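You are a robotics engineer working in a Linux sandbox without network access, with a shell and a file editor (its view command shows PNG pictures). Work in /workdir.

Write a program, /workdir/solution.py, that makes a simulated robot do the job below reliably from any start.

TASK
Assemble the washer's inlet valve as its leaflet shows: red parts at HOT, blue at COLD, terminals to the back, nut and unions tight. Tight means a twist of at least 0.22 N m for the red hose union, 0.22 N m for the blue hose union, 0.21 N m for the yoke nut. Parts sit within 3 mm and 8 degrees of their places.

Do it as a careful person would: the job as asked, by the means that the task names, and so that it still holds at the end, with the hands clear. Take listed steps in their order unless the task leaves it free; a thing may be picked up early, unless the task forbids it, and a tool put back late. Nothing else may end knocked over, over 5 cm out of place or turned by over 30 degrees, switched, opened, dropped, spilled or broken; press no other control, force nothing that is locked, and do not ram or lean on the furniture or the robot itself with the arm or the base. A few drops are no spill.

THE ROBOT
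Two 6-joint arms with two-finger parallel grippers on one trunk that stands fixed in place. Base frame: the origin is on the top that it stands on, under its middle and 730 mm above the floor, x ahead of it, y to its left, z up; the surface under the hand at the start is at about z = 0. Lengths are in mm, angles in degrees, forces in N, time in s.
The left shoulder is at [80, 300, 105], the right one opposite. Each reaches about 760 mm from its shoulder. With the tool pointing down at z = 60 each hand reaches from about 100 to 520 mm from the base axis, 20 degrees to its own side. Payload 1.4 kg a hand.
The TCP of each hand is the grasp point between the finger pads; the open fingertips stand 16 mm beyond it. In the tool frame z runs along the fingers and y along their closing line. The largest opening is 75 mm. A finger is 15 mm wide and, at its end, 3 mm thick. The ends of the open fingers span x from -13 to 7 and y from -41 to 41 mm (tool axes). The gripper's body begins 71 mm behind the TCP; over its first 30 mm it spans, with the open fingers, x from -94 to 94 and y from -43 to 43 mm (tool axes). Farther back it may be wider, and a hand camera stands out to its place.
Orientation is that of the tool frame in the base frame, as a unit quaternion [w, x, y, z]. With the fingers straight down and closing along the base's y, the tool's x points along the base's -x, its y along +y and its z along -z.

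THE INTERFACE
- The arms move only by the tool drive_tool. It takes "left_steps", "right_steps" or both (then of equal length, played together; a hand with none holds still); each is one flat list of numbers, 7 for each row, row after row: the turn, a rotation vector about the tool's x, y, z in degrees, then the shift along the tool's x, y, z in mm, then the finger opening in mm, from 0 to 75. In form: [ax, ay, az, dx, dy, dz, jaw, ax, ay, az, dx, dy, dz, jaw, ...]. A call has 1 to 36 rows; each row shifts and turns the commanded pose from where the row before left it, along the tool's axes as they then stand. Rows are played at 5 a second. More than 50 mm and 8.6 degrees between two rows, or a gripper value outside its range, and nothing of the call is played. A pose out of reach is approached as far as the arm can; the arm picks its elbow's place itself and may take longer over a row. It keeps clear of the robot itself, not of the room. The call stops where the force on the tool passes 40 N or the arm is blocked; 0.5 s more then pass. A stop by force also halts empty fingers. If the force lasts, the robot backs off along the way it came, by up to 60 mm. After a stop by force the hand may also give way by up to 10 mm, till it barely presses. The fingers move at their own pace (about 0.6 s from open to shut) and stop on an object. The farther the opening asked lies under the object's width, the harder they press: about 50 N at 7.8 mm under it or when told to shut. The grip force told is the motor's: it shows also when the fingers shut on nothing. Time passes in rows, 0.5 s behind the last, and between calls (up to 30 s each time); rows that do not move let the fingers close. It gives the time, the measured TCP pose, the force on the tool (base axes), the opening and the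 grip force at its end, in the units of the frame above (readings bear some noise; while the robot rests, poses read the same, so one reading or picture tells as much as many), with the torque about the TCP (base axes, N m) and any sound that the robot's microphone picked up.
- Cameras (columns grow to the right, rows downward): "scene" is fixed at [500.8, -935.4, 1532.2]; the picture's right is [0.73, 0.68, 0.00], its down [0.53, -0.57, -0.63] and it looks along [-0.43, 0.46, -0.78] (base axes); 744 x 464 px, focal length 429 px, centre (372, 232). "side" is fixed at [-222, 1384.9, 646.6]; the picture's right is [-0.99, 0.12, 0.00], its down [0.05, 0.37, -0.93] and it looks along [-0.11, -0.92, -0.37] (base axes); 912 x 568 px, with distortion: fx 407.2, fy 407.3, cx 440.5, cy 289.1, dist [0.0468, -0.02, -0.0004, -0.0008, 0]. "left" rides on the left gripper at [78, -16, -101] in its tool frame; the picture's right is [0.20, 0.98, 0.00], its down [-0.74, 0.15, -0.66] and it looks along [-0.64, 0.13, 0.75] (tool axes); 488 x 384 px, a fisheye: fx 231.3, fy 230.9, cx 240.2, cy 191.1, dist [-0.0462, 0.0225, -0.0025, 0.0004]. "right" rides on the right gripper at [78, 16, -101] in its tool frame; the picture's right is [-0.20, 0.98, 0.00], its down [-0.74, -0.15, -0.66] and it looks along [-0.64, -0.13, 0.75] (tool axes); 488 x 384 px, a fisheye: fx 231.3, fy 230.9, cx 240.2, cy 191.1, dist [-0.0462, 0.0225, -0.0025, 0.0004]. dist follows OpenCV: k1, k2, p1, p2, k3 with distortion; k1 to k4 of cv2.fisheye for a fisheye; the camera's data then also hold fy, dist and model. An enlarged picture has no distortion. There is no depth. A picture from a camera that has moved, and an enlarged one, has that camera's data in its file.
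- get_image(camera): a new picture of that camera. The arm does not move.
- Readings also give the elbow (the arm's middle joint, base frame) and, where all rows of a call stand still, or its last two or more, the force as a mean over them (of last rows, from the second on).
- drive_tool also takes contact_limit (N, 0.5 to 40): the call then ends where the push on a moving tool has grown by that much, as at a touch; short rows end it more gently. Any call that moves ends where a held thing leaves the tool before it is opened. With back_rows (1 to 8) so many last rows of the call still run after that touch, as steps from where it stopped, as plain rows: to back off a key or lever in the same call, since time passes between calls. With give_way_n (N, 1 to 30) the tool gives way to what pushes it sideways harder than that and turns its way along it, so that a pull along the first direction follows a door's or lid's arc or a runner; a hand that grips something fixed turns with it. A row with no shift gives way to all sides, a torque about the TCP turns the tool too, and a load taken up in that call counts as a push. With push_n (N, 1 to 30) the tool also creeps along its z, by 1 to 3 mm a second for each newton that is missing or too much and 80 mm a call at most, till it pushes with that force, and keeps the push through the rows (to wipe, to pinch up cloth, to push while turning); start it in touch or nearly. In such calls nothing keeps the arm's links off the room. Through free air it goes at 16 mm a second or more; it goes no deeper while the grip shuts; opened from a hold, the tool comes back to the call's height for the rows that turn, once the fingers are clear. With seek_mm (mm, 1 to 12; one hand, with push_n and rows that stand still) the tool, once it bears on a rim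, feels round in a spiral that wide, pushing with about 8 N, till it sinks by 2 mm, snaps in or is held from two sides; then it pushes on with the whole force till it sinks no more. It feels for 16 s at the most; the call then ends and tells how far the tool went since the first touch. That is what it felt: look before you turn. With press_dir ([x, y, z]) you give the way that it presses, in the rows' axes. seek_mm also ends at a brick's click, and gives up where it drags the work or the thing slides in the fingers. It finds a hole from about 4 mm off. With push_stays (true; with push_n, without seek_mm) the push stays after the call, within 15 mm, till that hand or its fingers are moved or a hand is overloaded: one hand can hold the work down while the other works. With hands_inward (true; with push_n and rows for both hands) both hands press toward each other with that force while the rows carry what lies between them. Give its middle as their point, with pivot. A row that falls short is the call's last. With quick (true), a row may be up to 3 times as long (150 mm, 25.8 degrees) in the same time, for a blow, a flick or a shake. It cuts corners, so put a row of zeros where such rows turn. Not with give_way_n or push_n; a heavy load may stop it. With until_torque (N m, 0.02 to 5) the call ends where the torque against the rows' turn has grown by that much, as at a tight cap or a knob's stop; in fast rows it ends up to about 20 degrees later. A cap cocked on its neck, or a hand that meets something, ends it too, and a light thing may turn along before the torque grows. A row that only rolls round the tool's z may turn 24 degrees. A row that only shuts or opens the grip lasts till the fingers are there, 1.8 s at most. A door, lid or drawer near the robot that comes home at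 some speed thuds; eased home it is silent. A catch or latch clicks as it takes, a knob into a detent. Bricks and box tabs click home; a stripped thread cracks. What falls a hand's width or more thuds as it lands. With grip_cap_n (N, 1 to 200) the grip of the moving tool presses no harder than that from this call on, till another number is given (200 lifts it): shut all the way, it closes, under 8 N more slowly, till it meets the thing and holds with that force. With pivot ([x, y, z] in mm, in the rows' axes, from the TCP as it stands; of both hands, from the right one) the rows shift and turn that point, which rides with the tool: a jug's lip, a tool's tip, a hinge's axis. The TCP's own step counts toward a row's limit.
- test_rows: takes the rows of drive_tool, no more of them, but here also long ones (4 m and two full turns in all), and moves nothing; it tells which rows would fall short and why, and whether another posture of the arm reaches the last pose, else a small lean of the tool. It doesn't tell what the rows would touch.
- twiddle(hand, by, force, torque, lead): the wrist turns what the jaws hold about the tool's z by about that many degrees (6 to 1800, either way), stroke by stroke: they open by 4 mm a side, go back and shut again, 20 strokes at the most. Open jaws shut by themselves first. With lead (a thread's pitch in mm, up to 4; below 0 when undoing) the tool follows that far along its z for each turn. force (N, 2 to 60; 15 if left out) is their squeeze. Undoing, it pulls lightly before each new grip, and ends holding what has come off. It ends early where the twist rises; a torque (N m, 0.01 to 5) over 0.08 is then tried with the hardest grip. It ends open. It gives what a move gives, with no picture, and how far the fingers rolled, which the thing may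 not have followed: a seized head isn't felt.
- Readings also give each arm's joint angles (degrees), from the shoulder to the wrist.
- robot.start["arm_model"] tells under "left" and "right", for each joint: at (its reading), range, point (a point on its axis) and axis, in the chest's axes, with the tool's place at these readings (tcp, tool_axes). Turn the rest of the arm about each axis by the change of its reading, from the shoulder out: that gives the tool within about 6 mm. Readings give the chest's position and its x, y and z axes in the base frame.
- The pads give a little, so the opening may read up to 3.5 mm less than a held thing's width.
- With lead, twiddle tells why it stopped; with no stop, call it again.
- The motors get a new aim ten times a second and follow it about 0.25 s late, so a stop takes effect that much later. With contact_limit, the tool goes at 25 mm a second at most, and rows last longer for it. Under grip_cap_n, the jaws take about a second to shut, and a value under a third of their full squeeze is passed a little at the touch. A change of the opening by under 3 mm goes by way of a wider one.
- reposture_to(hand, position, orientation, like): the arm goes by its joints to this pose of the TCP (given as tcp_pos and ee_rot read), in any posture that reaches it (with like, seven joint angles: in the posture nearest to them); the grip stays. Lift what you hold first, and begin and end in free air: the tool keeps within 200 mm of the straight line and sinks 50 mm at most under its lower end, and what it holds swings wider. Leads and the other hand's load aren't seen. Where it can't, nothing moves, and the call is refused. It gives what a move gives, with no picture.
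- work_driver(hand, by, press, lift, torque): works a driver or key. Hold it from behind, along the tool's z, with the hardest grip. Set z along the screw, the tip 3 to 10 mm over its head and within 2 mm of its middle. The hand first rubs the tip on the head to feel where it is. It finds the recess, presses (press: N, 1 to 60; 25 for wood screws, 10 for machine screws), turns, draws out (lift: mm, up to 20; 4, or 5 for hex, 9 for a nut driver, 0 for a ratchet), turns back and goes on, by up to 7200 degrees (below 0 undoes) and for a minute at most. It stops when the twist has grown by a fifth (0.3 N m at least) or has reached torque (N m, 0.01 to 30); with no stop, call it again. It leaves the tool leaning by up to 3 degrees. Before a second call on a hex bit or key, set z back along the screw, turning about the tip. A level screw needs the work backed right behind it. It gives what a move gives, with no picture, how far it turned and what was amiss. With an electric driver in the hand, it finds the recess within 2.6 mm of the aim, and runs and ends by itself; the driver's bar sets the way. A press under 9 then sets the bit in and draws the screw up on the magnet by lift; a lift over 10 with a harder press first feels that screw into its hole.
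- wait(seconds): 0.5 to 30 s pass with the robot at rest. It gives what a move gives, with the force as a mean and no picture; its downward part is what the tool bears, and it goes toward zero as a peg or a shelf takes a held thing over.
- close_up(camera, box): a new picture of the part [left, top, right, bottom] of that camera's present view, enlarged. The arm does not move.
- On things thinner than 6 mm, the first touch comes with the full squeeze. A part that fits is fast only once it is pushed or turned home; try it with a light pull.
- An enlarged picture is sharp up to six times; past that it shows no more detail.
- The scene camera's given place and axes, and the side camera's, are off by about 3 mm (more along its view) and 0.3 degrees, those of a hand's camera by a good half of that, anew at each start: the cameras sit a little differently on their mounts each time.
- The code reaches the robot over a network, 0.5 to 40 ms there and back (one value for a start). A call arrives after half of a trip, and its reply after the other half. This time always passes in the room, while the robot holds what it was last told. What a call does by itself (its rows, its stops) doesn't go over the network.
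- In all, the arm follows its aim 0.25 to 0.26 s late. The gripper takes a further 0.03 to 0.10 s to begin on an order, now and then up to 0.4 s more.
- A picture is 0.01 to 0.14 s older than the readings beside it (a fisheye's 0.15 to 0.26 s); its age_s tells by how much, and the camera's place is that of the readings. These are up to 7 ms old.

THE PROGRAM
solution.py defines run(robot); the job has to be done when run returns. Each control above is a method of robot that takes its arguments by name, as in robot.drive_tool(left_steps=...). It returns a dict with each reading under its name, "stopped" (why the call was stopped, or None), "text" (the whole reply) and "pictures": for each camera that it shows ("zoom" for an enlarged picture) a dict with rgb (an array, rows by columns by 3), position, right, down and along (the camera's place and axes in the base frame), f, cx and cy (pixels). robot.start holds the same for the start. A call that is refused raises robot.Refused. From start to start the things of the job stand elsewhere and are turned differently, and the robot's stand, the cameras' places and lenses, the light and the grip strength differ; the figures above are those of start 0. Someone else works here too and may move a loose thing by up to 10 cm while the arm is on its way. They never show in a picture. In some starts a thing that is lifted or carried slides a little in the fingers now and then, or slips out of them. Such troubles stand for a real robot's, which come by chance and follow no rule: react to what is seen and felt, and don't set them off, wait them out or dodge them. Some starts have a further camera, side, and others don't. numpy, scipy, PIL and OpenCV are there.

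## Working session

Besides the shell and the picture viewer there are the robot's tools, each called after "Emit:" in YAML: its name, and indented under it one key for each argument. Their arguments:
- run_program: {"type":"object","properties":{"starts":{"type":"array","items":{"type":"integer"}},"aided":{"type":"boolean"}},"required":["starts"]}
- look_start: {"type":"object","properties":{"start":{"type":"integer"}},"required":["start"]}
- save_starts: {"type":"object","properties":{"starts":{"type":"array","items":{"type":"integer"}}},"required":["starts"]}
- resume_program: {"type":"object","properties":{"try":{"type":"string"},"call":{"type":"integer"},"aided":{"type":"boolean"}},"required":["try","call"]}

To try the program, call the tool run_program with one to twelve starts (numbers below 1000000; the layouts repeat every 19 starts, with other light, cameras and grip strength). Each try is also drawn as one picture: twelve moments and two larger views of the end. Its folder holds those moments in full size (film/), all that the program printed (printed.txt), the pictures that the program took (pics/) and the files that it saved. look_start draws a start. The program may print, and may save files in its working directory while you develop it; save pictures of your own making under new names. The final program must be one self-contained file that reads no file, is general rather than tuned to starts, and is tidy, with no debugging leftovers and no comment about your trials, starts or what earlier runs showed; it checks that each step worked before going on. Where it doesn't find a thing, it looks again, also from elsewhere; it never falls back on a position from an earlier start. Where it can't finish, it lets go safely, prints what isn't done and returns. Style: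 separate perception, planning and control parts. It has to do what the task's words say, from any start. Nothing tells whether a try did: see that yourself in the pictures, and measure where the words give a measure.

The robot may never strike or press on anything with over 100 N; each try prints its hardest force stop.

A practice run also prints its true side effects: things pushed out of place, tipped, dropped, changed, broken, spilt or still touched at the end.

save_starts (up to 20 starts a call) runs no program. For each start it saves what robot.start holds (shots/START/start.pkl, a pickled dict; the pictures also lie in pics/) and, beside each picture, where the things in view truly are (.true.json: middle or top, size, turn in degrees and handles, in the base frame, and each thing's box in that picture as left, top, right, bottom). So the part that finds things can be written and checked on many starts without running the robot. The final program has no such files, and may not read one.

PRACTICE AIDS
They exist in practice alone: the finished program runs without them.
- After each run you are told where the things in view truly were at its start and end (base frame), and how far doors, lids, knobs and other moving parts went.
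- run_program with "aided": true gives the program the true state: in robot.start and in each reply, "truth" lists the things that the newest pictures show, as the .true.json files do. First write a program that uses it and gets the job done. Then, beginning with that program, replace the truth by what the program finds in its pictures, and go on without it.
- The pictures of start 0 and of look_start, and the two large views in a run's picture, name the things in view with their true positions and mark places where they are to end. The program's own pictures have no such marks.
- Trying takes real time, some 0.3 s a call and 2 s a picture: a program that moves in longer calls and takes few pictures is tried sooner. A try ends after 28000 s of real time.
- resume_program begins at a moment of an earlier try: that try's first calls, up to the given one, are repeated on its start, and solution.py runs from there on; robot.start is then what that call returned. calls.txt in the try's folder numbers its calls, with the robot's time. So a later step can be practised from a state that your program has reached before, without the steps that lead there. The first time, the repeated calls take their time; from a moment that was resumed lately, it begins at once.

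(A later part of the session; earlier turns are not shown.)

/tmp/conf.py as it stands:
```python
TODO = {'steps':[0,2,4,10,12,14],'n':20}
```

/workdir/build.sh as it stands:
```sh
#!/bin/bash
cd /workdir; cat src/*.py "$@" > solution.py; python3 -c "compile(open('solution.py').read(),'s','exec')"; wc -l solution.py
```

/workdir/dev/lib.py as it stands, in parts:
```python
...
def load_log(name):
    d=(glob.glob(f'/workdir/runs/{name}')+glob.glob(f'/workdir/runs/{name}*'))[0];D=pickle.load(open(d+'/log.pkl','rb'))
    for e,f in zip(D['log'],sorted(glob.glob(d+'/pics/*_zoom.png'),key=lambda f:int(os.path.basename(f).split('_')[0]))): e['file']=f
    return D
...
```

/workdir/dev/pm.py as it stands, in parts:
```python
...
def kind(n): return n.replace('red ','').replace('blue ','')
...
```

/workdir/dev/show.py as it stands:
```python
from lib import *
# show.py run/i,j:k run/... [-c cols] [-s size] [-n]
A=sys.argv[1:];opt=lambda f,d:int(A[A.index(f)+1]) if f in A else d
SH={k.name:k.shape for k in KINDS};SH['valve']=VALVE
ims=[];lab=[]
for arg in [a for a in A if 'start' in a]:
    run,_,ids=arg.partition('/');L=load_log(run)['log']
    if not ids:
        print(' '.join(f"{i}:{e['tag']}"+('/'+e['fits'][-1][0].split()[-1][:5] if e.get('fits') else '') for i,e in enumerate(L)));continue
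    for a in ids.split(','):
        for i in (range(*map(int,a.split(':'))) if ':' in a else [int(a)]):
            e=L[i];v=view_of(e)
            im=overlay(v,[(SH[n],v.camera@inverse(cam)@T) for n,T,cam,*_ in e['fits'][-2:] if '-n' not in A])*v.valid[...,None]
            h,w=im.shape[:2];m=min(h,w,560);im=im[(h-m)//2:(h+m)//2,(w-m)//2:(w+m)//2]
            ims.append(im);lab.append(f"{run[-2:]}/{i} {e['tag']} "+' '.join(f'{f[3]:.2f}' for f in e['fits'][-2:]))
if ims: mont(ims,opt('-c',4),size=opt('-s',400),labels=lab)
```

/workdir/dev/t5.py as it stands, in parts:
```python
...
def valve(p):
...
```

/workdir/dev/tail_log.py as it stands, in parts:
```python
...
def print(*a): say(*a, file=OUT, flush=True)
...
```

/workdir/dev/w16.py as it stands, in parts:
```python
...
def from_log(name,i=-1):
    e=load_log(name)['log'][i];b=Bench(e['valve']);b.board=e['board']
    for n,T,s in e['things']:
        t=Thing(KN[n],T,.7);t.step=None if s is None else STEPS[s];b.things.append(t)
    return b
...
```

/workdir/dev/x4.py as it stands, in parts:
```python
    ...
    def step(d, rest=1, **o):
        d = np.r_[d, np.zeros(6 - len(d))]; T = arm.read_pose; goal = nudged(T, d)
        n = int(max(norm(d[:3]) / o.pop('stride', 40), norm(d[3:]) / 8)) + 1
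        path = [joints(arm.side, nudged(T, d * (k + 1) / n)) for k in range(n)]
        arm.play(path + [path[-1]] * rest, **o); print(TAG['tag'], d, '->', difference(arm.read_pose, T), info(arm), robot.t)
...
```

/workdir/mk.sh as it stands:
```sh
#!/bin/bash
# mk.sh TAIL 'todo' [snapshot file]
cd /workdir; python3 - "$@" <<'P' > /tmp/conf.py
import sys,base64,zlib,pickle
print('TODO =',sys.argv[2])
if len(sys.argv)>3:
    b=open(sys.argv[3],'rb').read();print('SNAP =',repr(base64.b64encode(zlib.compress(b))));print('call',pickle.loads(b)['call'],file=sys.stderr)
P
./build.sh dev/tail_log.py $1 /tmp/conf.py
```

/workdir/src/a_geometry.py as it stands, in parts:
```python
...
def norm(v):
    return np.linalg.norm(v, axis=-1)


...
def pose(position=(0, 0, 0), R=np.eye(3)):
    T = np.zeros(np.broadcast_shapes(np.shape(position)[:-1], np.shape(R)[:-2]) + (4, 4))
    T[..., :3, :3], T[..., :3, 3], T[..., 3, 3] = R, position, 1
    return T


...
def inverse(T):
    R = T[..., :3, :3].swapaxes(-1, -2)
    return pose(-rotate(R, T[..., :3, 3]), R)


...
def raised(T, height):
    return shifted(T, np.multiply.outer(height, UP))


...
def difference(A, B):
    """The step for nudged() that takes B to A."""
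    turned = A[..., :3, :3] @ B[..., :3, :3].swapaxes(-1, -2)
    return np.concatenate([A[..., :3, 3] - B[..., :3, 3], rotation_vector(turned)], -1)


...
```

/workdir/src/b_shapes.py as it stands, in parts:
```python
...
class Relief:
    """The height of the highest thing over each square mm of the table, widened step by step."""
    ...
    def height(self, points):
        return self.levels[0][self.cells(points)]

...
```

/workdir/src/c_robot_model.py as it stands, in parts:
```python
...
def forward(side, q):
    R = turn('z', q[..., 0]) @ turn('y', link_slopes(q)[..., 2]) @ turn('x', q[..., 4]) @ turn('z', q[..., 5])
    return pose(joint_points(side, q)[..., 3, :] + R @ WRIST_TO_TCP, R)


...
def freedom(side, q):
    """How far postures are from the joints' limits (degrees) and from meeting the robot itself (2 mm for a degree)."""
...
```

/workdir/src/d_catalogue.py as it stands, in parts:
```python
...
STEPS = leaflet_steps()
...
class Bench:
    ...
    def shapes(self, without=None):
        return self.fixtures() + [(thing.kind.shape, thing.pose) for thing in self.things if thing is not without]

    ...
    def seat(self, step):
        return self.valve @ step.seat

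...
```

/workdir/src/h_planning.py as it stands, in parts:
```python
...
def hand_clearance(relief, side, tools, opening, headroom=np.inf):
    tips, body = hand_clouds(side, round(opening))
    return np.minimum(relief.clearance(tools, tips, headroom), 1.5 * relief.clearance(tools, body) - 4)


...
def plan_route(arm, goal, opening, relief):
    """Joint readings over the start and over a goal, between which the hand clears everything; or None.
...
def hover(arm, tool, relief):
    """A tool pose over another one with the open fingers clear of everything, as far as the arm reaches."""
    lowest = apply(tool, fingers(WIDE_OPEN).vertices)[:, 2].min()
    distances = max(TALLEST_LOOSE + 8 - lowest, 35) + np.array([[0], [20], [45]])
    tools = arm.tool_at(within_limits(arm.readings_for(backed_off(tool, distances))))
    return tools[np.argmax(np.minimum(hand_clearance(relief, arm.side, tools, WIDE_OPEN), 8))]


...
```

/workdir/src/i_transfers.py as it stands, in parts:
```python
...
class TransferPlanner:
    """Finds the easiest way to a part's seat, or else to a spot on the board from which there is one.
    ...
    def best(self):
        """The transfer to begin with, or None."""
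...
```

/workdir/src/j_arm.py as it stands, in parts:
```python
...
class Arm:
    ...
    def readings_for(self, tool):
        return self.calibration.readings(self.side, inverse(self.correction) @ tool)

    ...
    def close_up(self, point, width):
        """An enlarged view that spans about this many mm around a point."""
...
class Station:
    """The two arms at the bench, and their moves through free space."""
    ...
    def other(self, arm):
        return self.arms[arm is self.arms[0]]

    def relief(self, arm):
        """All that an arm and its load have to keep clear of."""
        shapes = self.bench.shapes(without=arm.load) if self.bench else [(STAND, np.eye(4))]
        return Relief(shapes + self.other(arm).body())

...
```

View /tmp/m.png

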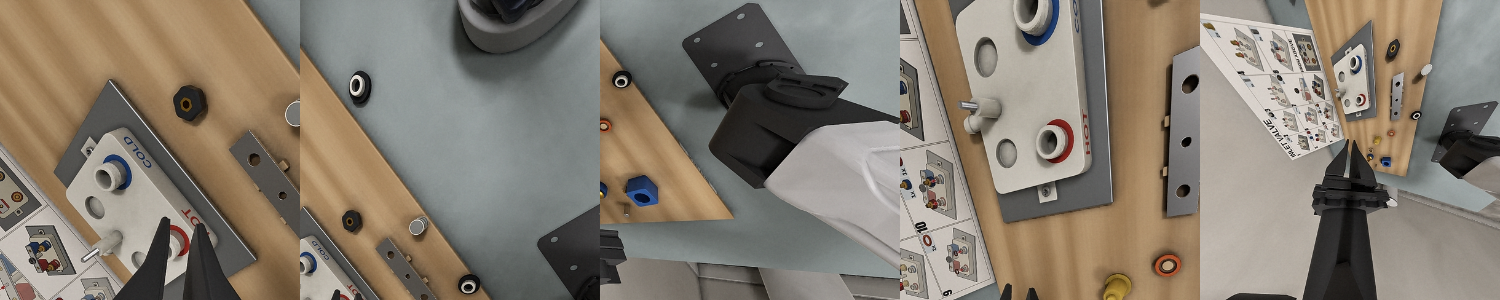

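```bash
cd /workdir; python3 - <<'E'
import json,glob
n=0
for f in glob.glob('runs/02[5-9]*/pics/*zoom.json')+glob.glob('runs/03*/pics/*zoom.json'):
    d=json.load(open(f));n+=1
    if d['f']<250: print(f,d['f'],d['cx'],d['cy'])
print(n)
E
cat > dev/x11.py <<'E'
def run(robot):
    for name in ('left',):
        print({k: robot.start['pictures'][name][k] for k in ('f', 'cx', 'cy', 'dist')})
        for box in ([240,184,440,384],[288,184,488,384],[320,216,488,384],[300,200,470,370],[280,190,450,360],[0,0,168,168],[30,20,198,188],[45,35,213,203],[406,150,488,232],[400,250,482,332],[390,290,472,372],[0,100,168,268],[160,216,328,384],[160,0,328,168],[94,42,394,342],[188,84,488,384], [320,108,488,276]):
            p = robot.close_up(camera=name, box=box)['pictures']['zoom']
            print(box, round(max(np.hypot(x - 240, y - 191) for x in box[::2] for y in box[1::2])), p['f'], p['cx'], p['cy'], p['rgb'].shape)
E
./mk.sh dev/x11.py '{}'
```

```text
runs/027_start3/pics/108_zoom.json 221.6 12.5 475.2
runs/027_start3/pics/507_zoom.json 207.7 42.3 445.3
runs/027_start3/pics/082_zoom.json 113.8 243.8 243.8
runs/027_start3/pics/512_zoom.json 219.9 471.4 471.4
runs/027_start3/pics/111_zoom.json 212.3 455.0 455.0
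runs/027_start3/pics/074_zoom.json 209.0 448.1 448.1
runs/027_start3/pics/591_zoom.json 223.3 478.8 478.8
runs/027_start3/pics/105_zoom.json 226.2 2.7 484.9
runs/027_start3/pics/577_zoom.json 227.1 486.8 486.8
runs/027_start3/pics/533_zoom.json 221.9 475.7 475.7
runs/027_start3/pics/417_zoom.json 221.6 474.9 474.9
runs/027_start3/pics/457_zoom.json 226.8 1.4 486.3
runs/027_start3/pics/278_zoom.json 219.2 469.9 469.9
runs/027_start3/pics/096_zoom.json 190.6 408.6 408.6
runs/027_start3/pics/042_zoom.json 226.8 1.4 486.3
runs/027_start3/pics/086_zoom.json 221.0 473.7 473.7
runs/027_start3/pics/072_zoom.json 220.6 14.6 473.1
runs/027_start3/pics/472_zoom.json 228.5 489.9 489.9
runs/027_start3/pics/088_zoom.json 210.4 451.0 451.0
runs/027_start3/pics/384_zoom.json 220.4 472.5 472.5
runs/027_start10/pics/109_zoom.json 226.8 1.4 486.3
runs/027_start10/pics/076_zoom.json 200.6 57.7 430.0
runs/027_start10/pics/630_zoom.json 249.2 -46.5 534.2
runs/027_start10/pics/085_zoom.json 237.3 -21.1 508.8
runs/027_start10/pics/055_zoom.json 236.3 506.7 506.7
runs/027_start10/pics/100_zoom.json 201.9 54.9 432.8
runs/027_start10/pics/059_zoom.json 185.0 396.5 396.5
runs/027_start10/pics/072_zoom.json 191.9 411.3 411.3
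runs/027_start10/pics/068_zoom.json 191.8 411.1 76.6
runs/025_start12/pics/090_zoom.json 113.8 243.8 243.8
runs/025_start12/pics/106_zoom.json 113.8 243.8 243.8
runs/025_start12/pics/101_zoom.json 222.0 11.8 475.8
runs/025_start12/pics/251_zoom.json 195.9 67.7 419.9
runs/025_start12/pics/156_zoom.json 232.2 -10.1 497.7
runs/025_start12/pics/133_zoom.json 233.3 500.2 500.2
runs/025_start12/pics/113_zoom.json 227.6 -0.3 488.0
runs/025_start12/pics/076_zoom.json 218.7 468.8 468.8
runs/025_start12/pics/115_zoom.json 222.9 9.9 477.8
runs/025_start12/pics/043_zoom.json 232.2 -10.1 497.7
runs/025_start12/pics/151_zoom.json 205.8 46.5 441.2
runs/025_start12/pics/155_zoom.json 213.6 457.9 457.9
runs/025_start12/pics/127_zoom.json 237.6 509.3 509.3
runs/025_start12/pics/235_zoom.json 195.1 69.4 418.3
runs/025_start12/pics/217_zoom.json 191.3 410.0 410.0
runs/025_start12/pics/161_zoom.json 223.2 9.1 478.6
runs/027_start0/pics/772_zoom.json 248.5 532.8 532.8
runs/027_start0/pics/994_zoom.json 249.1 533.9 533.9
runs/027_start0/pics/1000_zoom.json 249.6 535.2 535.2
runs/027_start0/pics/1020_zoom.json 249.6 535.2 535.2
runs/027_start0/pics/062_zoom.json 232.3 498.0 498.0
runs/027_start0/pics/097_zoom.json 221.0 473.7 473.7
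runs/027_start0/pics/093_zoom.json 185.6 397.9 397.9
runs/027_start0/pics/986_zoom.json 248.5 532.8 532.8
runs/027_start0/pics/979_zoom.json 245.2 525.7 525.7
runs/026_start12/pics/066_zoom.json 113.8 243.8 243.8
runs/026_start12/pics/464_zoom.json 221.3 13.2 474.4
runs/026_start12/pics/442_zoom.json 208.0 445.8 445.8
runs/026_start12/pics/452_zoom.json 210.2 450.5 450.5
runs/026_start12/pics/044_zoom.json 213.0 30.9 456.7
runs/026_start12/pics/083_zoom.json 231.2 -8.0 495.7
runs/026_start12/pics/098_zoom.json 232.7 -11.1 498.7
runs/026_start12/pics/727_zoom.json 247.7 -43.3 530.9
runs/026_start12/pics/449_zoom.json 208.3 446.6 446.6
runs/026_start12/pics/670_zoom.json 246.6 -41.1 528.8
runs/026_start12/pics/072_zoom.json 222.1 11.6 476.0
runs/026_start12/pics/088_zoom.json 200.0 59.0 428.7
runs/026_start12/pics/094_zoom.json 222.4 476.8 476.8
runs/026_start12/pics/129_zoom.json 235.7 505.3 505.3
runs/025_start5/pics/076_zoom.json 212.6 32.0 455.7
runs/025_start5/pics/071_zoom.json 113.8 243.8 243.8
runs/025_start5/pics/043_zoom.json 230.8 -6.9 494.6
runs/025_start5/pics/105_zoom.json 232.8 -11.5 499.1
runs/025_start5/pics/137_zoom.json 185.5 397.6 90.1
runs/025_start5/pics/063_zoom.json 234.8 -15.6 503.2
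runs/025_start5/pics/087_zoom.json 222.6 10.6 477.1
runs/025_start5/pics/123_zoom.json 228.1 489.0 489.0
runs/025_start5/pics/092_zoom.json 229.8 -5.0 492.6
runs/025_start5/pics/129_zoom.json 214.2 459.0 459.0
runs/026_start4/pics/090_zoom.json 219.4 17.3 470.4
runs/026_start4/pics/101_zoom.json 241.7 -30.5 518.2
runs/026_start4/pics/052_zoom.json 224.7 481.7 481.7
runs/026_start4/pics/231_zoom.json 186.7 400.3 400.3
runs/026_start4/pics/081_zoom.json 187.5 401.9 401.9
runs/026_start4/pics/112_zoom.json 220.3 15.3 472.3
runs/026_start4/pics/071_zoom.json 191.1 409.7 77.9
runs/026_start4/pics/063_zoom.json 214.0 458.6 458.6
runs/026_start4/pics/057_zoom.json 183.0 392.3 95.3
runs/026_start4/pics/098_zoom.json 218.9 18.3 469.4
runs/026_start4/pics/092_zoom.json 209.0 448.1 448.1
runs/026_start4/pics/110_zoom.json 222.0 11.8 475.8
runs/027_start15/pics/106_zoom.json 185.6 397.9 397.9
runs/027_start15/pics/043_zoom.json 205.5 440.5 440.5
runs/027_start15/pics/132_zoom.json 213.7 458.1 458.1
runs/027_start15/pics/137_zoom.json 186.9 400.6 400.6
runs/027_start15/pics/044_zoom.json 244.1 523.4 523.4
runs/027_start15/pics/158_zoom.json 202.9 52.6 435.1
runs/027_start15/pics/093_zoom.json 210.3 450.8 450.8
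runs/027_start15/pics/145_zoom.json 237.8 509.7 509.7
runs/027_start15/pics/123_zoom.json 217.2 22.1 465.5
runs/027_start15/pics/079_zoom.json 219.2 469.9 469.9
runs/026_start5/pics/090_zoom.json 218.0 20.3 467.4
runs/026_start5/pics/103_zoom.json 238.4 -23.5 511.2
runs/026_start5/pics/119_zoom.json 207.7 42.5 445.2
runs/026_start5/pics/113_zoom.json 230.8 -6.9 494.6
runs/026_start5/pics/071_zoom.json 205.6 46.9 440.8
runs/026_start5/pics/043_zoom.json 197.1 422.5 422.5
runs/026_start5/pics/126_zoom.json 205.6 46.9 440.8
runs/026_start5/pics/852_zoom.json 249.0 -46.1 533.7
runs/026_start5/pics/078_zoom.json 220.2 15.6 472.1
runs/026_start5/pics/105_zoom.json 230.6 -6.5 494.2
runs/026_start5/pics/097_zoom.json 113.8 243.8 243.8
runs/026_start5/pics/083_zoom.json 210.9 35.4 452.2
runs/026_start5/pics/847_zoom.json 249.1 -46.3 533.9
runs/026_start5/pics/726_zoom.json 249.1 -46.3 533.9
runs/026_start5/pics/104_zoom.json 221.1 13.6 474.1
runs/026_start5/pics/093_zoom.json 208.1 41.5 446.1
runs/026_start5/pics/129_zoom.json 185.1 90.9 396.8
runs/026_start5/pics/840_zoom.json 244.6 -36.7 524.4
runs/026_start5/pics/872_zoom.json 249.6 -47.3 535.0
runs/026_start5/pics/068_zoom.json 219.2 469.9 469.9
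runs/026_start16/pics/669_zoom.json 249.8 535.6 535.6
runs/026_start16/pics/090_zoom.json 249.3 -46.9 534.5
runs/026_start16/pics/196_zoom.json 237.7 182.9 372.1
runs/026_start16/pics/109_zoom.json 223.3 478.8 478.8
runs/026_start16/pics/103_zoom.json 216.6 23.2 464.5
runs/026_start16/pics/052_zoom.json 198.5 62.1 425.6
runs/026_start16/pics/065_zoom.json 219.4 470.4 470.4
runs/026_start16/pics/401_zoom.json 202.9 52.8 434.8
runs/026_start16/pics/078_zoom.json 237.1 -20.7 508.4
runs/026_start16/pics/063_zoom.json 225.4 4.4 483.3
runs/026_start16/pics/124_zoom.json 229.0 491.0 491.0
runs/026_start16/pics/104_zoom.json 191.9 411.3 411.3
runs/026_start16/pics/075_zoom.json 226.2 2.8 484.8
runs/026_start16/pics/086_zoom.json 113.8 243.8 243.8
runs/027_start7/pics/371_zoom.json 200.4 58.1 429.6
runs/027_start7/pics/117_zoom.json 205.2 440.0 440.0
runs/027_start7/pics/103_zoom.json 228.1 -1.2 488.9
runs/027_start7/pics/085_zoom.json 180.4 100.9 386.8
runs/027_start7/pics/060_zoom.json 231.9 497.1 497.1
runs/027_start7/pics/105_zoom.json 113.8 243.8 243.8
runs/027_start7/pics/069_zoom.json 183.1 392.6 392.6
runs/027_start7/pics/095_zoom.json 196.4 421.1 421.1
runs/027_start7/pics/098_zoom.json 224.3 6.8 480.9
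runs/027_start7/pics/318_zoom.json 197.8 63.8 423.9
runs/027_start7/pics/284_zoom.json 197.8 63.8 423.9
runs/027_start7/pics/129_zoom.json 231.4 496.1 496.1
runs/025_start16/pics/106_zoom.json 221.6 474.9 474.9
runs/025_start16/pics/085_zoom.json 221.2 474.2 474.2
runs/025_start16/pics/048_zoom.json 226.7 486.0 1.7
runs/025_start16/pics/084_zoom.json 187.5 85.7 402.0
runs/025_start16/pics/120_zoom.json 199.5 427.5 427.5
runs/025_start16/pics/136_zoom.json 230.0 493.0 493.0
runs/025_start16/pics/104_zoom.json 230.5 494.1 494.1
runs/025_start16/pics/096_zoom.json 215.3 461.7 461.7
runs/025_start16/pics/118_zoom.json 203.5 51.4 436.2
runs/025_start16/pics/068_zoom.json 226.5 485.5 485.5
runs/027_start5/pics/816_zoom.json 248.9 -46.0 533.6
runs/027_start5/pics/109_zoom.json 224.7 481.7 481.7
runs/027_start5/pics/785_zoom.json 222.6 10.6 477.1
runs/027_start5/pics/805_zoom.json 243.3 -33.8 521.5
runs/027_start5/pics/721_zoom.json 249.6 -47.5 535.2
runs/027_start5/pics/076_zoom.json 222.7 10.3 477.3
runs/027_start5/pics/043_zoom.json 223.8 7.8 479.8
runs/027_start5/pics/105_zoom.json 192.0 411.5 411.5
runs/027_start5/pics/811_zoom.json 248.3 -44.7 532.4
runs/027_start5/pics/069_zoom.json 229.4 -4.0 491.6
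runs/027_start5/pics/084_zoom.json 234.2 -14.5 502.1
runs/027_start5/pics/100_zoom.json 222.6 10.6 477.1
runs/027_start5/pics/713_zoom.json 246.3 -40.4 528.0
runs/027_start5/pics/087_zoom.json 226.9 1.1 486.5
runs/027_start5/pics/748_zoom.json 249.7 -47.7 535.3
runs/027_start5/pics/757_zoom.json 249.7 -47.7 535.3
runs/027_start2/pics/081_zoom.json 201.1 56.5 56.5
runs/027_start2/pics/1044_zoom.json 228.4 -2.0 489.7
runs/027_start2/pics/071_zoom.json 226.2 2.8 484.8
runs/027_start2/pics/043_zoom.json 230.8 -7.3 494.9
runs/027_start2/pics/060_zoom.json 224.1 7.3 480.4
runs/027_start2/pics/105_zoom.json 232.3 498.0 498.0
runs/027_start2/pics/959_zoom.json 230.0 -5.4 493.0
runs/027_start2/pics/104_zoom.json 205.0 48.0 439.6
runs/027_start2/pics/075_zoom.json 237.0 -20.5 508.2
runs/027_start2/pics/086_zoom.json 215.3 26.0 461.7
runs/027_start2/pics/072_zoom.json 220.5 15.0 472.6
runs/027_start2/pics/1135_zoom.json 222.6 10.6 477.1
runs/027_start2/pics/116_zoom.json 229.5 492.1 492.1
runs/025_start4/pics/052_zoom.json 235.7 505.3 505.3
runs/025_start4/pics/119_zoom.json 223.1 9.5 478.2
runs/025_start4/pics/081_zoom.json 206.2 442.0 442.0
runs/025_start4/pics/085_zoom.json 228.6 490.1 490.1
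runs/025_start4/pics/097_zoom.json 230.8 494.9 494.9
runs/025_start4/pics/087_zoom.json 230.3 -6.0 493.7
runs/025_start4/pics/075_zoom.json 223.2 478.4 478.4
runs/025_start4/pics/088_zoom.json 249.3 -46.9 534.5
runs/025_start4/pics/145_zoom.json 228.5 489.9 489.9
runs/032_start2/pics/140_zoom.json 200.3 429.3 429.3
runs/032_start2/pics/108_zoom.json 235.3 504.4 504.4
runs/032_start2/pics/069_zoom.json 231.8 496.9 496.9
runs/032_start2/pics/159_zoom.json 225.0 5.4 482.3
runs/032_start2/pics/142_zoom.json 190.3 79.8 407.9
runs/032_start2/pics/136_zoom.json 232.4 498.1 498.1
runs/032_start2/pics/152_zoom.json 229.9 -5.2 492.9
runs/032_start2/pics/102_zoom.json 186.3 399.3 399.3
runs/032_start2/pics/114_zoom.json 219.8 471.2 471.2
runs/032_start14/pics/107_zoom.json 221.3 13.2 474.4
runs/032_start14/pics/082_zoom.json 235.8 505.5 505.5
runs/032_start14/pics/044_zoom.json 206.6 442.9 442.9
runs/032_start14/pics/099_zoom.json 230.4 -6.3 493.9
runs/032_start14/pics/118_zoom.json 208.1 41.5 446.1
runs/032_start14/pics/123_zoom.json 210.3 450.8 450.8
runs/032_start5/pics/101_zoom.json 113.8 243.8 243.8
runs/032_start5/pics/081_zoom.json 220.8 14.3 473.3
runs/032_start5/pics/071_zoom.json 219.7 471.0 471.0
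runs/032_start5/pics/074_zoom.json 204.0 50.4 437.3
runs/032_start5/pics/044_zoom.json 197.8 424.1 424.1
runs/032_start5/pics/086_zoom.json 211.6 34.1 453.5
runs/032_start5/pics/093_zoom.json 216.7 23.0 464.6
runs/032_start1/pics/106_zoom.json 206.7 44.4 443.2
runs/032_start1/pics/070_zoom.json 234.6 -15.2 502.8
runs/032_start1/pics/064_zoom.json 231.8 -9.3 496.9
runs/032_start1/pics/119_zoom.json 231.9 497.2 497.2
runs/032_start1/pics/111_zoom.json 221.0 13.9 473.8
runs/032_start1/pics/115_zoom.json 231.7 -9.0 496.6
runs/032_start1/pics/135_zoom.json 191.3 410.0 410.0
runs/032_start1/pics/104_zoom.json 217.9 20.6 467.1
runs/032_start1/pics/080_zoom.json 113.8 243.8 243.8
runs/032_start1/pics/045_zoom.json 225.0 5.3 482.4
4527
2194 solution.py
```

Emit:
run_program:
  starts: [5]
  aided: true

```text
start 5: the program ran to its end; ended at 0 s after 17 calls; force stops 0; side effects: none; picture: runs/033_start5/film.png
truly, at the start (base frame, mm): diaphragm middle [172.0, 203.0, 20.0], turned 45.0 degrees; plunger middle [312.0, 455.0, 26.0], turned 177.0 degrees; plunger guide middle [295.0, 287.0, 35.0], turned -127.0 degrees; red coil middle [521.0, -253.0, 17.0], turned 119.0 degrees; strainer middle [481.0, 439.0, 28.0], turned -52.0 degrees; hose washer middle [239.0, 260.0, 22.0], turned -90.0 degrees; diaphragm middle [141.0, -66.0, 8.0], turned -53.0 degrees; plunger middle [409.0, -207.0, 26.0], turned -38.0 degrees; plunger guide middle [396.0, -265.0, 35.0], turned -112.0 degrees; blue coil middle [262.0, 408.0, 29.0], turned -84.0 degrees; strainer middle [173.0, 100.0, 28.0], turned -62.0 degrees; coil yoke middle [229.0, 145.0, 22.0], turned -90.0 degrees; red hose union middle [192.0, -209.0, 35.0], turned -175.0 degrees; blue hose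 union middle [341.0, 395.0, 35.0], turned -61.0 degrees; yoke nut middle [244.0, 30.0, 21.0], turned -151.0 degrees; valve body middle [372.0, 70.0, 60.0], turned -90.0 degrees
truly, at the end (base frame, mm): diaphragm middle [172.0, 203.0, 20.0], turned 45.0 degrees; plunger middle [312.0, 455.0, 26.0], turned 177.0 degrees; plunger guide middle [295.0, 287.0, 35.0], turned -127.0 degrees; red coil middle [521.0, -253.0, 17.0], turned 119.0 degrees; strainer middle [481.0, 439.0, 28.0], turned -52.0 degrees; hose washer middle [239.0, 260.0, 22.0], turned -90.0 degrees; diaphragm middle [141.0, -66.0, 8.0], turned -53.0 degrees; plunger middle [409.0, -207.0, 26.0], turned -38.0 degrees; plunger guide middle [396.0, -265.0, 35.0], turned -112.0 degrees; blue coil middle [262.0, 408.0, 29.0], turned -84.0 degrees; strainer middle [173.0, 100.0, 28.0], turned -62.0 degrees; coil yoke middle [229.0, 145.0, 22.0], turned -90.0 degrees; red hose union middle [192.0, -209.0, 35.0], turned -175.0 degrees; blue hose union middle [341.0, 395.0, 35.0], turned -61.0 degrees; yoke nut middle [244.0, 30.0, 21.0], turned -151.0 degrees; valve body middle [372.0, 70.0, 60.0], turned -90.0 degrees
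```

```bash
cd /workdir; cat runs/033_start5/out.txt
```

```text
{'f': 231.3, 'cx': 240.2, 'cy': 191.1, 'dist': array([-0.05,  0.02, -0.  ,  0.  ])}
[240, 184, 440, 384] 278 223.1 9.5 9.5 (488, 488, 3)
[288, 184, 488, 384] 314 221.7 12.4 12.4 (488, 488, 3)
[320, 216, 488, 384] 314 240.3 -27.5 -27.5 (488, 488, 3)
[300, 200, 470, 370] 291 231.9 -9.4 -9.4 (488, 488, 3)
[280, 190, 450, 360] 270 226.8 1.4 1.4 (488, 488, 3)
[0, 0, 168, 168] 307 239.2 512.8 512.8 (488, 488, 3)
[30, 20, 198, 188] 271 229.0 491.0 491.0 (488, 488, 3)
[45, 35, 213, 203] 250 334.8 527.4 443.2 (488, 488, 3)
[406, 150, 488, 232] 251 435.7 -390.4 244.2 (488, 488, 3)
[400, 250, 482, 332] 280 267.9 -86.8 -86.8 (488, 488, 3)
[390, 290, 472, 372] 294 308.0 -172.8 -172.8 (488, 488, 3)
[0, 100, 168, 268] 257 113.8 243.8 243.8 (488, 488, 3)
[160, 216, 328, 384] 212 427.7 231.8 -46.5 (488, 488, 3)
[160, 0, 328, 168] 210 432.8 231.8 531.2 (488, 488, 3)
[94, 42, 394, 342] 216 247.8 234.5 241.5 (488, 488, 3)
[188, 84, 488, 384] 314 113.8 243.8 243.8 (488, 488, 3)
[320, 108, 488, 276] 262 113.8 243.8 243.8 (488, 488, 3)
```

```bash
cd /workdir/dev; export OMP_NUM_THREADS=1 OPENBLAS_NUM_THREADS=1; cat sim.py; cat > w21.py <<'E'
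from w16 import *
name,s,i=sys.argv[1],int(sys.argv[2]),int(sys.argv[3])
L=load_log(name)['log'];e=L[i];b=from_log(name,i);print(e['side'],e['tool'][:3,3],e['q'],e['opening'],e['other'][1][:3,3],e['other'][0],e['other'][2])
for t in b.things:
    if norm(t.middle-b.valve[:3,3])<110: print(t.kind.name,t.pose[:3,3])
rel=Relief(b.shapes())
print([hand_clearance(rel,e['side'],raised(e['tool'],h)[None],w)[0] for w in (e['opening'],75) for h in (0,10,20,40)])
E
python3 w21.py 032_start1 1 211;python3 w21.py 032_start1 1 210;  sed -n 510,540p ../runs/032_start1/out.txt | cut -c1-150 | grep -v anchor | head -12; grep -B8 -A8 "no clear way" ../runs/027_start0/out.txt | cut -c1-170
```

```text
# kinematic stand-in for the robot: catches plain errors in planning code
from lib import *
class Kin:
    Refused=RuntimeError
    def __init__(s,n):
        s.start=load_start(n);s.r={k:v for k,v in s.start.items() if k!='pictures'};s.r['stopped']=None;s.n=0;s.t=0
    def drive_tool(s,**k):
        for h in SIDES:
            if h+'_steps' in k:
                T=pose(np.array(s.r[h+'_tcp_pos']),Rotation.from_quat(np.roll(s.r[h+'_ee_rot'],-1)).as_matrix())
                for row in np.reshape(k[h+'_steps'],(-1,7)):
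                    assert norm(row[:3])<=8.6 and norm(row[3:6])<=50,row
                    T=T@pose(row[3:6],rotation(row[:3]));s.t+=.2
                s.r=dict(s.r);s.r[h+'_tcp_pos']=T[:3,3];s.r[h+'_ee_rot']=np.roll(Rotation.from_matrix(T[:3,:3]).as_quat(),1);s.r[h+'_gripper_width']=row[6]
        s.t+=.5;return s.r
    def close_up(s,camera,box):
        s.n+=1;L=Lens.of(s.start['pictures'][camera]);b=np.array(box,float);m=(b[:2]+b[2:])/2
        P=L.rays(np.array([[b[0],m[1]],[b[2],m[1]],[m[0],b[1]],[m[0],b[3]]]));xy=P[:,:2]/P[:,2:];f=488/np.ptp(xy,axis=0).max();c=244-f*(xy.max(0)+xy.min(0))/2
        return dict(pictures=dict(zoom=dict(rgb=np.zeros((488,488,3),np.uint8),f=f,cx=c[0],cy=c[1])))
if __name__=='__main__':
  for x,y in((422,120),(372,-80),(422,20)):
    r=Kin(5);st=Station(r);st.bench=Bench(pose([x-3,y,47]));sc=Scout(st)
    for a in st.arms: st.park(a)
    log=[]
    def lr(self,arm,points,worth,own,f=Scout.look_round):
        n=r.n;f(self,arm,points,worth,own);print(arm.name,arm.q.round(),arm.tool[:3,3].round(),r.n-n,(worth>0).sum());log.append((points,worth))
    sc.look_round=lambda *a:lr(sc,*a)
    t=time.time();P=search_points(st.bench,80);sc.survey(P);print(len(P),r.n,r.t,time.time()-t);P,w=log[-1];print(P[w>0,:2].round().astype(int).tolist())
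1 [374.63 149.29 166.51] [-24.6   18.39  72.64  84.44 -10.63 -70.97] 74.8 [ 362.23 -120.03  193.3 ] [ 21.33  -2.17  96.59  52.87 -14.75  14.95] 9.8
plunger [443.85 163.27  48.38]
strainer [384.52 168.84  48.27]
hose washer [384.16 168.47  70.61]
plunger guide [443.19 165.32  48.38]
red hose union [383.77 168.41  60.7 ]
diaphragm [444.06 163.91  41.04]
[np.float64(18.0), np.float64(18.0), np.float64(18.0), np.float64(18.0), np.float64(18.0), np.float64(18.0), np.float64(18.0), np.float64(18.0)]
-1 [ 362.29 -119.96  193.22] [ 21.33  -2.17  96.59  52.87 -14.75  14.95] 9.8 [374.63 149.29 166.51] [-24.6   18.39  72.64  84.44 -10.63 -70.97] 74.8
plunger [443.85 163.27  48.38]
strainer [384.52 168.84  48.27]
hose washer [384.16 168.47  70.61]
plunger guide [443.19 165.32  48.38]
red hose union [383.77 168.41  60.7 ]
diaphragm [444.06 163.91  41.04]
[np.float64(18.0), np.float64(18.0), np.float64(18.0), np.float64(18.0), np.float64(18.0), np.float64(18.0), np.float64(18.0), np.float64(18.0)]
    fit find_again red hose union [213, 212] 0.66 [-0.1   0.15  6.59  0.19 -0.02 -2.59]
== hose union at HOT call 662 t 915.5 real 1529 cpu 165 pics 214
   plan left final at [384. 169.  67.] tilt 0 lean 5 stroke 180 [-23.  23.  86.  66.   1.   9.] [-18.  19.  92.  67.  -4. -79.]
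hose union at HOT: there is no clear way
    fit find_again red hose union [215, 214] 0.66 [-0.16  0.11  6.65  0.27  0.01 -3.09]
== hose union at HOT call 665 t 918.3 real 1533 cpu 167 pics 216
   plan left final at [384. 169.  67.] tilt 0 lean 20 stroke 180 [-23.   8. 104.  47.  -2.  -5.] [-26.  17.  94.  67. -19. -86.]
hose union at HOT: there is no clear way
    fit find_again red hose union [217, 216] 0.67 [-0.13  0.16  6.61  0.26 -0.01  2.16]
== hose union at HOT call 668 t 921.0 real 1538 cpu 169 pics 218
   plan left final at [384. 169.  67.] tilt 0 lean 15 stroke 180 [-23.  13.  98.  53.   1.   4.] [-23.  17.  93.  67. -14. -84.]
hose union at HOT: there is no clear way
    recognise 273 [201. 231.  27.] ('blue hose union', array([213. , 233. ,  10.6]), 25, 0.62) 0.2s
   plan right final at [213. 233.  11.] tilt 25 lean 30 stroke 120 [ 79.  50.  56.  50.   1. -55.] [ 35.  25.  86.  52. -24. -52.]
    fit pick blue hose union [274] 0.63 [ 0.53 -1.2  -0.65 -0.19 -0.04 -0.36]
     line pick [-1.12  0.15  1.75  0.18 -0.13  0.33] F [-1.1  3.2  7.7] M [-0.23  0.16 -0.05] w 64.1 ff 0.1
     line pick [-0.7   0.23  1.07 -0.12  0.3   0.14] F [-1.1 -1.5  8.7] M [-0.25  0.2   0.03] w 64.1 ff 0.0
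     line pick [-0.6   0.13  0.67 -0.12  0.3   0.14] F [-2.5 -5.3  7.6] M [-0.18  0.19 -0.02] w 64.1 ff 0.0
     shut F [-1.1 -5.6  3.1] M [-0.02  0.03 -0.03] w 35.3 ff 26.8
    fit check_load blue hose union [275] 0.56 [ 0.15  0.06 -0.42  0.03  0.89 -0.29]
hose union at COLD: there is no clear way
      [901] stopped: touch
     line set_down [-1.03 -0.23  7.4  -0.01  0.08 -0.42] F [ 0.  -1.1  0.8] M [-0.06  0.    0.01] w 35.3 ff 26.5
     press  [ 0.13 -0.12 -0.49] F [-2.9 -2.3  3.9] M [-0.03  0.01  0.01] w 35.3 ff 26.4
    recognise 277 [298.   2.  22.] ('blue hose union', array([301.9,   4.2,  12.5]), 0, 0.66) 0.1s
   survey done; missing [] 16 call 907 t 1303.3 real 1776 cpu 205 pics 278
== hose union at COLD call 907 t 1303.3 real 1776 cpu 205 pics 278
   plan right final at [302.   4.  12.] tilt 0 lean 20 stroke 120 [ 52.  19. 104.  37.   1.  -0.] [ 38.  30.  76.  62. -15. -51.]
    recognise 278 [302.   4.  35.] ('blue hose union', array([302.9,   4.5,  13. ]), 0, 0.76) 0.2s
```

```bash
cd /workdir/dev; export OMP_NUM_THREADS=1 OPENBLAS_NUM_THREADS=1; cat >> w16.py <<'E'
def station_at(name,s,i):
    e=load_log(name)['log'][i];k=Kin(s);st=Station(k);st.bench=from_log(name,i)
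    for arm in st.arms:
        q,tool,w=(e['q'],e['tool'],e['opening']) if arm.side==e['side'] else e['other']
        T=forward(arm.side,q);k.r[arm.name+'_tcp_pos']=T[:3,3];k.r[arm.name+'_ee_rot']=np.roll(Rotation.from_matrix(T[:3,:3]).as_quat(),1);k.r[arm.name+'_gripper_width']=w
        arm.reading=k.r;arm.jaw=w;arm.correction=tool@inverse(arm.tool)
    return st
E
cat > w21.py <<'E'
from w16 import *
st=station_at('032_start1',1,211);b=st.bench;arm=st.arms[0];step=STEPS[14];part=[t for t in b.things if t.kind is step.kind][0]
part.pose=raised(b.seat(step),6.6);tr=TransferPlanner(st.arms,b,part,step,1,None).best()
part.pose = raised(tr.goal, difference(part.pose, tr.goal)[2]);rel=st.relief(arm)
h=hover(arm,part.pose@tr.grip,rel);goal=arm.readings_for(h);print(h[:3,3],goal,freedom(1,goal),hand_clearance(rel,1,h[None],75),hand_clearance(rel,1,arm.tool[None],75))
print(plan_route(arm,goal,75,rel))
print((part.pose@tr.grip)[:3,3],arm.readings_for(part.pose@tr.grip))
print(st.other(arm).tool[:3,3], rel.height(np.c_[np.full(30,380),np.arange(-150,150,10)]))
E
python3 w21.py
```

```text
[383.71 168.16 121.43] [-17.86  17.41  84.89  77.36  -4.06 -92.62] 10.635380304948171 [12.] [18.]
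None
[383.71 168.16  86.43] [-17.96  17.83  92.3   69.54  -4.06 -92.72]
[ 362.23 -120.03  193.3 ] [255 255 255 255 255 255 255 255  12  12  12  12  12  12  12  12  21  21  21  21  48  48  71  71  71  48  48  48  48  48]
```

```bash
cd /workdir/dev; export OMP_NUM_THREADS=1 OPENBLAS_NUM_THREADS=1; rm -f /tmp/m.png; python3 show.py 032_start1/71,72,74,76,77,78 -c 6 -s 300; grep -A12 "== diaphragm at HOT call 115" ../runs/032_start1/out.txt | cut -c1-170; cat ../src/g_calibration.py
```

```text
== diaphragm at HOT call 115 t 163.6 real 244 cpu 88 pics 75
   plan left final at [286.  52.  14.] tilt 0 lean 10 stroke 0.0 [-49.  17. 104.  49.   3.  13.] [-18.  32.  76.  69.  -9. -77.]
    recognise 75 [286.  52.  22.] ('diaphragm', array([285.5,  52. ,  13. ]), 1, 0.86) 0.2s
    recognise 76 [222.  58.  22.] None 5.3s
   plan left final at [286.  52.  13.] tilt 1 lean 10 stroke 0.0 [-48.  17. 103.  49.   0.  -1.] [-18.  32.  76.  69.  -9. -77.]
    recognise 77 [286.  52.  21.] ('diaphragm', array([285.2,  52.1,  13.4]), 1, 0.89) 0.2s
    recognise 78 [221.  58.  22.] None 5.6s
    fit pick diaphragm [79] 0.64 [-0.13  0.31 -0.23  0.01  0.3   0.86]
     line pick [ 0.43  0.44 -0.23  0.37  0.15 -0.34] F [0.1 0.2 0.8] M [ 0.05  0.02 -0.02] w 44.7 ff 0.0
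     shut F [0.  0.2 0. ] M [ 0.    0.02 -0.01] w 14.8 ff 29.5
    fit check_load diaphragm [80] 0.63 [ 0.39  0.05  0.34  0.26 -0.92 -0.37]
    anchor right 81 [-1.31 -0.41  1.11  0.1  -0.22  0.01] 
    anchor left 82 [ 0.59  0.99 -0.63 -0.15  0.17  0.17] 
# =============================================================================
# Perception: where the arms truly are, learnt from their sightings of the valve
# =============================================================================

class Calibration:
    """The stand may lean; each arm has joint offsets, joint flex under its weight, and an offset of the tool."""

    USUAL = np.r_[np.zeros(6), 0, 0, 0, 0.5, 1.2, 0, -0.7, 0, 0, 0, 0, 0]
    SPREAD = np.r_[1, 1, 1.5, 2.5, 2.5, 2, 0.01, 0.1, 0.15, 0.5, 0.7, 0.01, 0.7, 0.7, 0.7, 0.3, 0.3, 0.3]

    def __init__(self):
        self.errors = {side: self.USUAL for side in SIDES.values()}
        self.stand, self.valve, self.sightings = np.eye(4), None, []

    def tool(self, side, q):
        """The tool's true pose at these joint readings."""
        errors = self.errors[side]
        return self.stand @ forward(side, q + errors[:6] + errors[6:12] * weight_torques(q)) @ nudged(np.eye(4), errors[12:])

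    def readings(self, side, tool):
        """The joint readings at which the tool truly has this pose."""
        errors = self.errors[side]
        q = joints(side, inverse(self.stand) @ tool @ inverse(nudged(np.eye(4), errors[12:]))) - errors[:6]
        return q - errors[6:12] * weight_torques(q - errors[6:12] * weight_torques(q))

    def learn(self, side, q, fit):
        """Takes in a fit of the valve that was made with the present errors at these joint readings."""
        covariance = 2 * np.linalg.inv(fit.information) + doubt(0.35, 0.12)
        weight = np.linalg.cholesky(np.linalg.inv(covariance)).T
        self.sightings.append((side, q, inverse(self.tool(side, q)) @ fit.pose, weight))
        sides, qs, seen, weights = map(np.array, zip(*self.sightings))

        def adopt(x):
            self.valve = pose([x[0], x[1], VALVE_TOP], turn('z', x[2]))
            self.stand = pose([0, 0, x[3]], rotation(np.r_[x[4:6], 0]))
            self.errors = dict(zip(SIDES.values(), x[6:].reshape(2, -1)))

        def residuals(x):
            adopt(x)
            out = [x[2:6] / [20, 3, 1, 1]]
            for side, errors in self.errors.items():
                mine = sides == side
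                out.append((errors - self.USUAL) / self.SPREAD)
                if mine.any():
                    off = difference(self.tool(side, qs[mine]) @ seen[mine], self.valve)
                    off = (weights[mine] @ off[..., None])[..., 0]
                    out.append((off / (1 + (norm(off)[:, None] / 5) ** 2) ** 0.25).ravel())
            return np.concatenate(out)

        valve = fit.pose if self.valve is None else self.valve
        guess = np.concatenate([valve[:2, 3], [heading(valve[:3, 0]), self.stand[2, 3]],
                                rotation_vector(self.stand[:3, :3])[:2], *self.errors.values()])
        adopt(least_squares(residuals, guess, method='lm', ftol=1e-4, x_scale=1.0).x)
```

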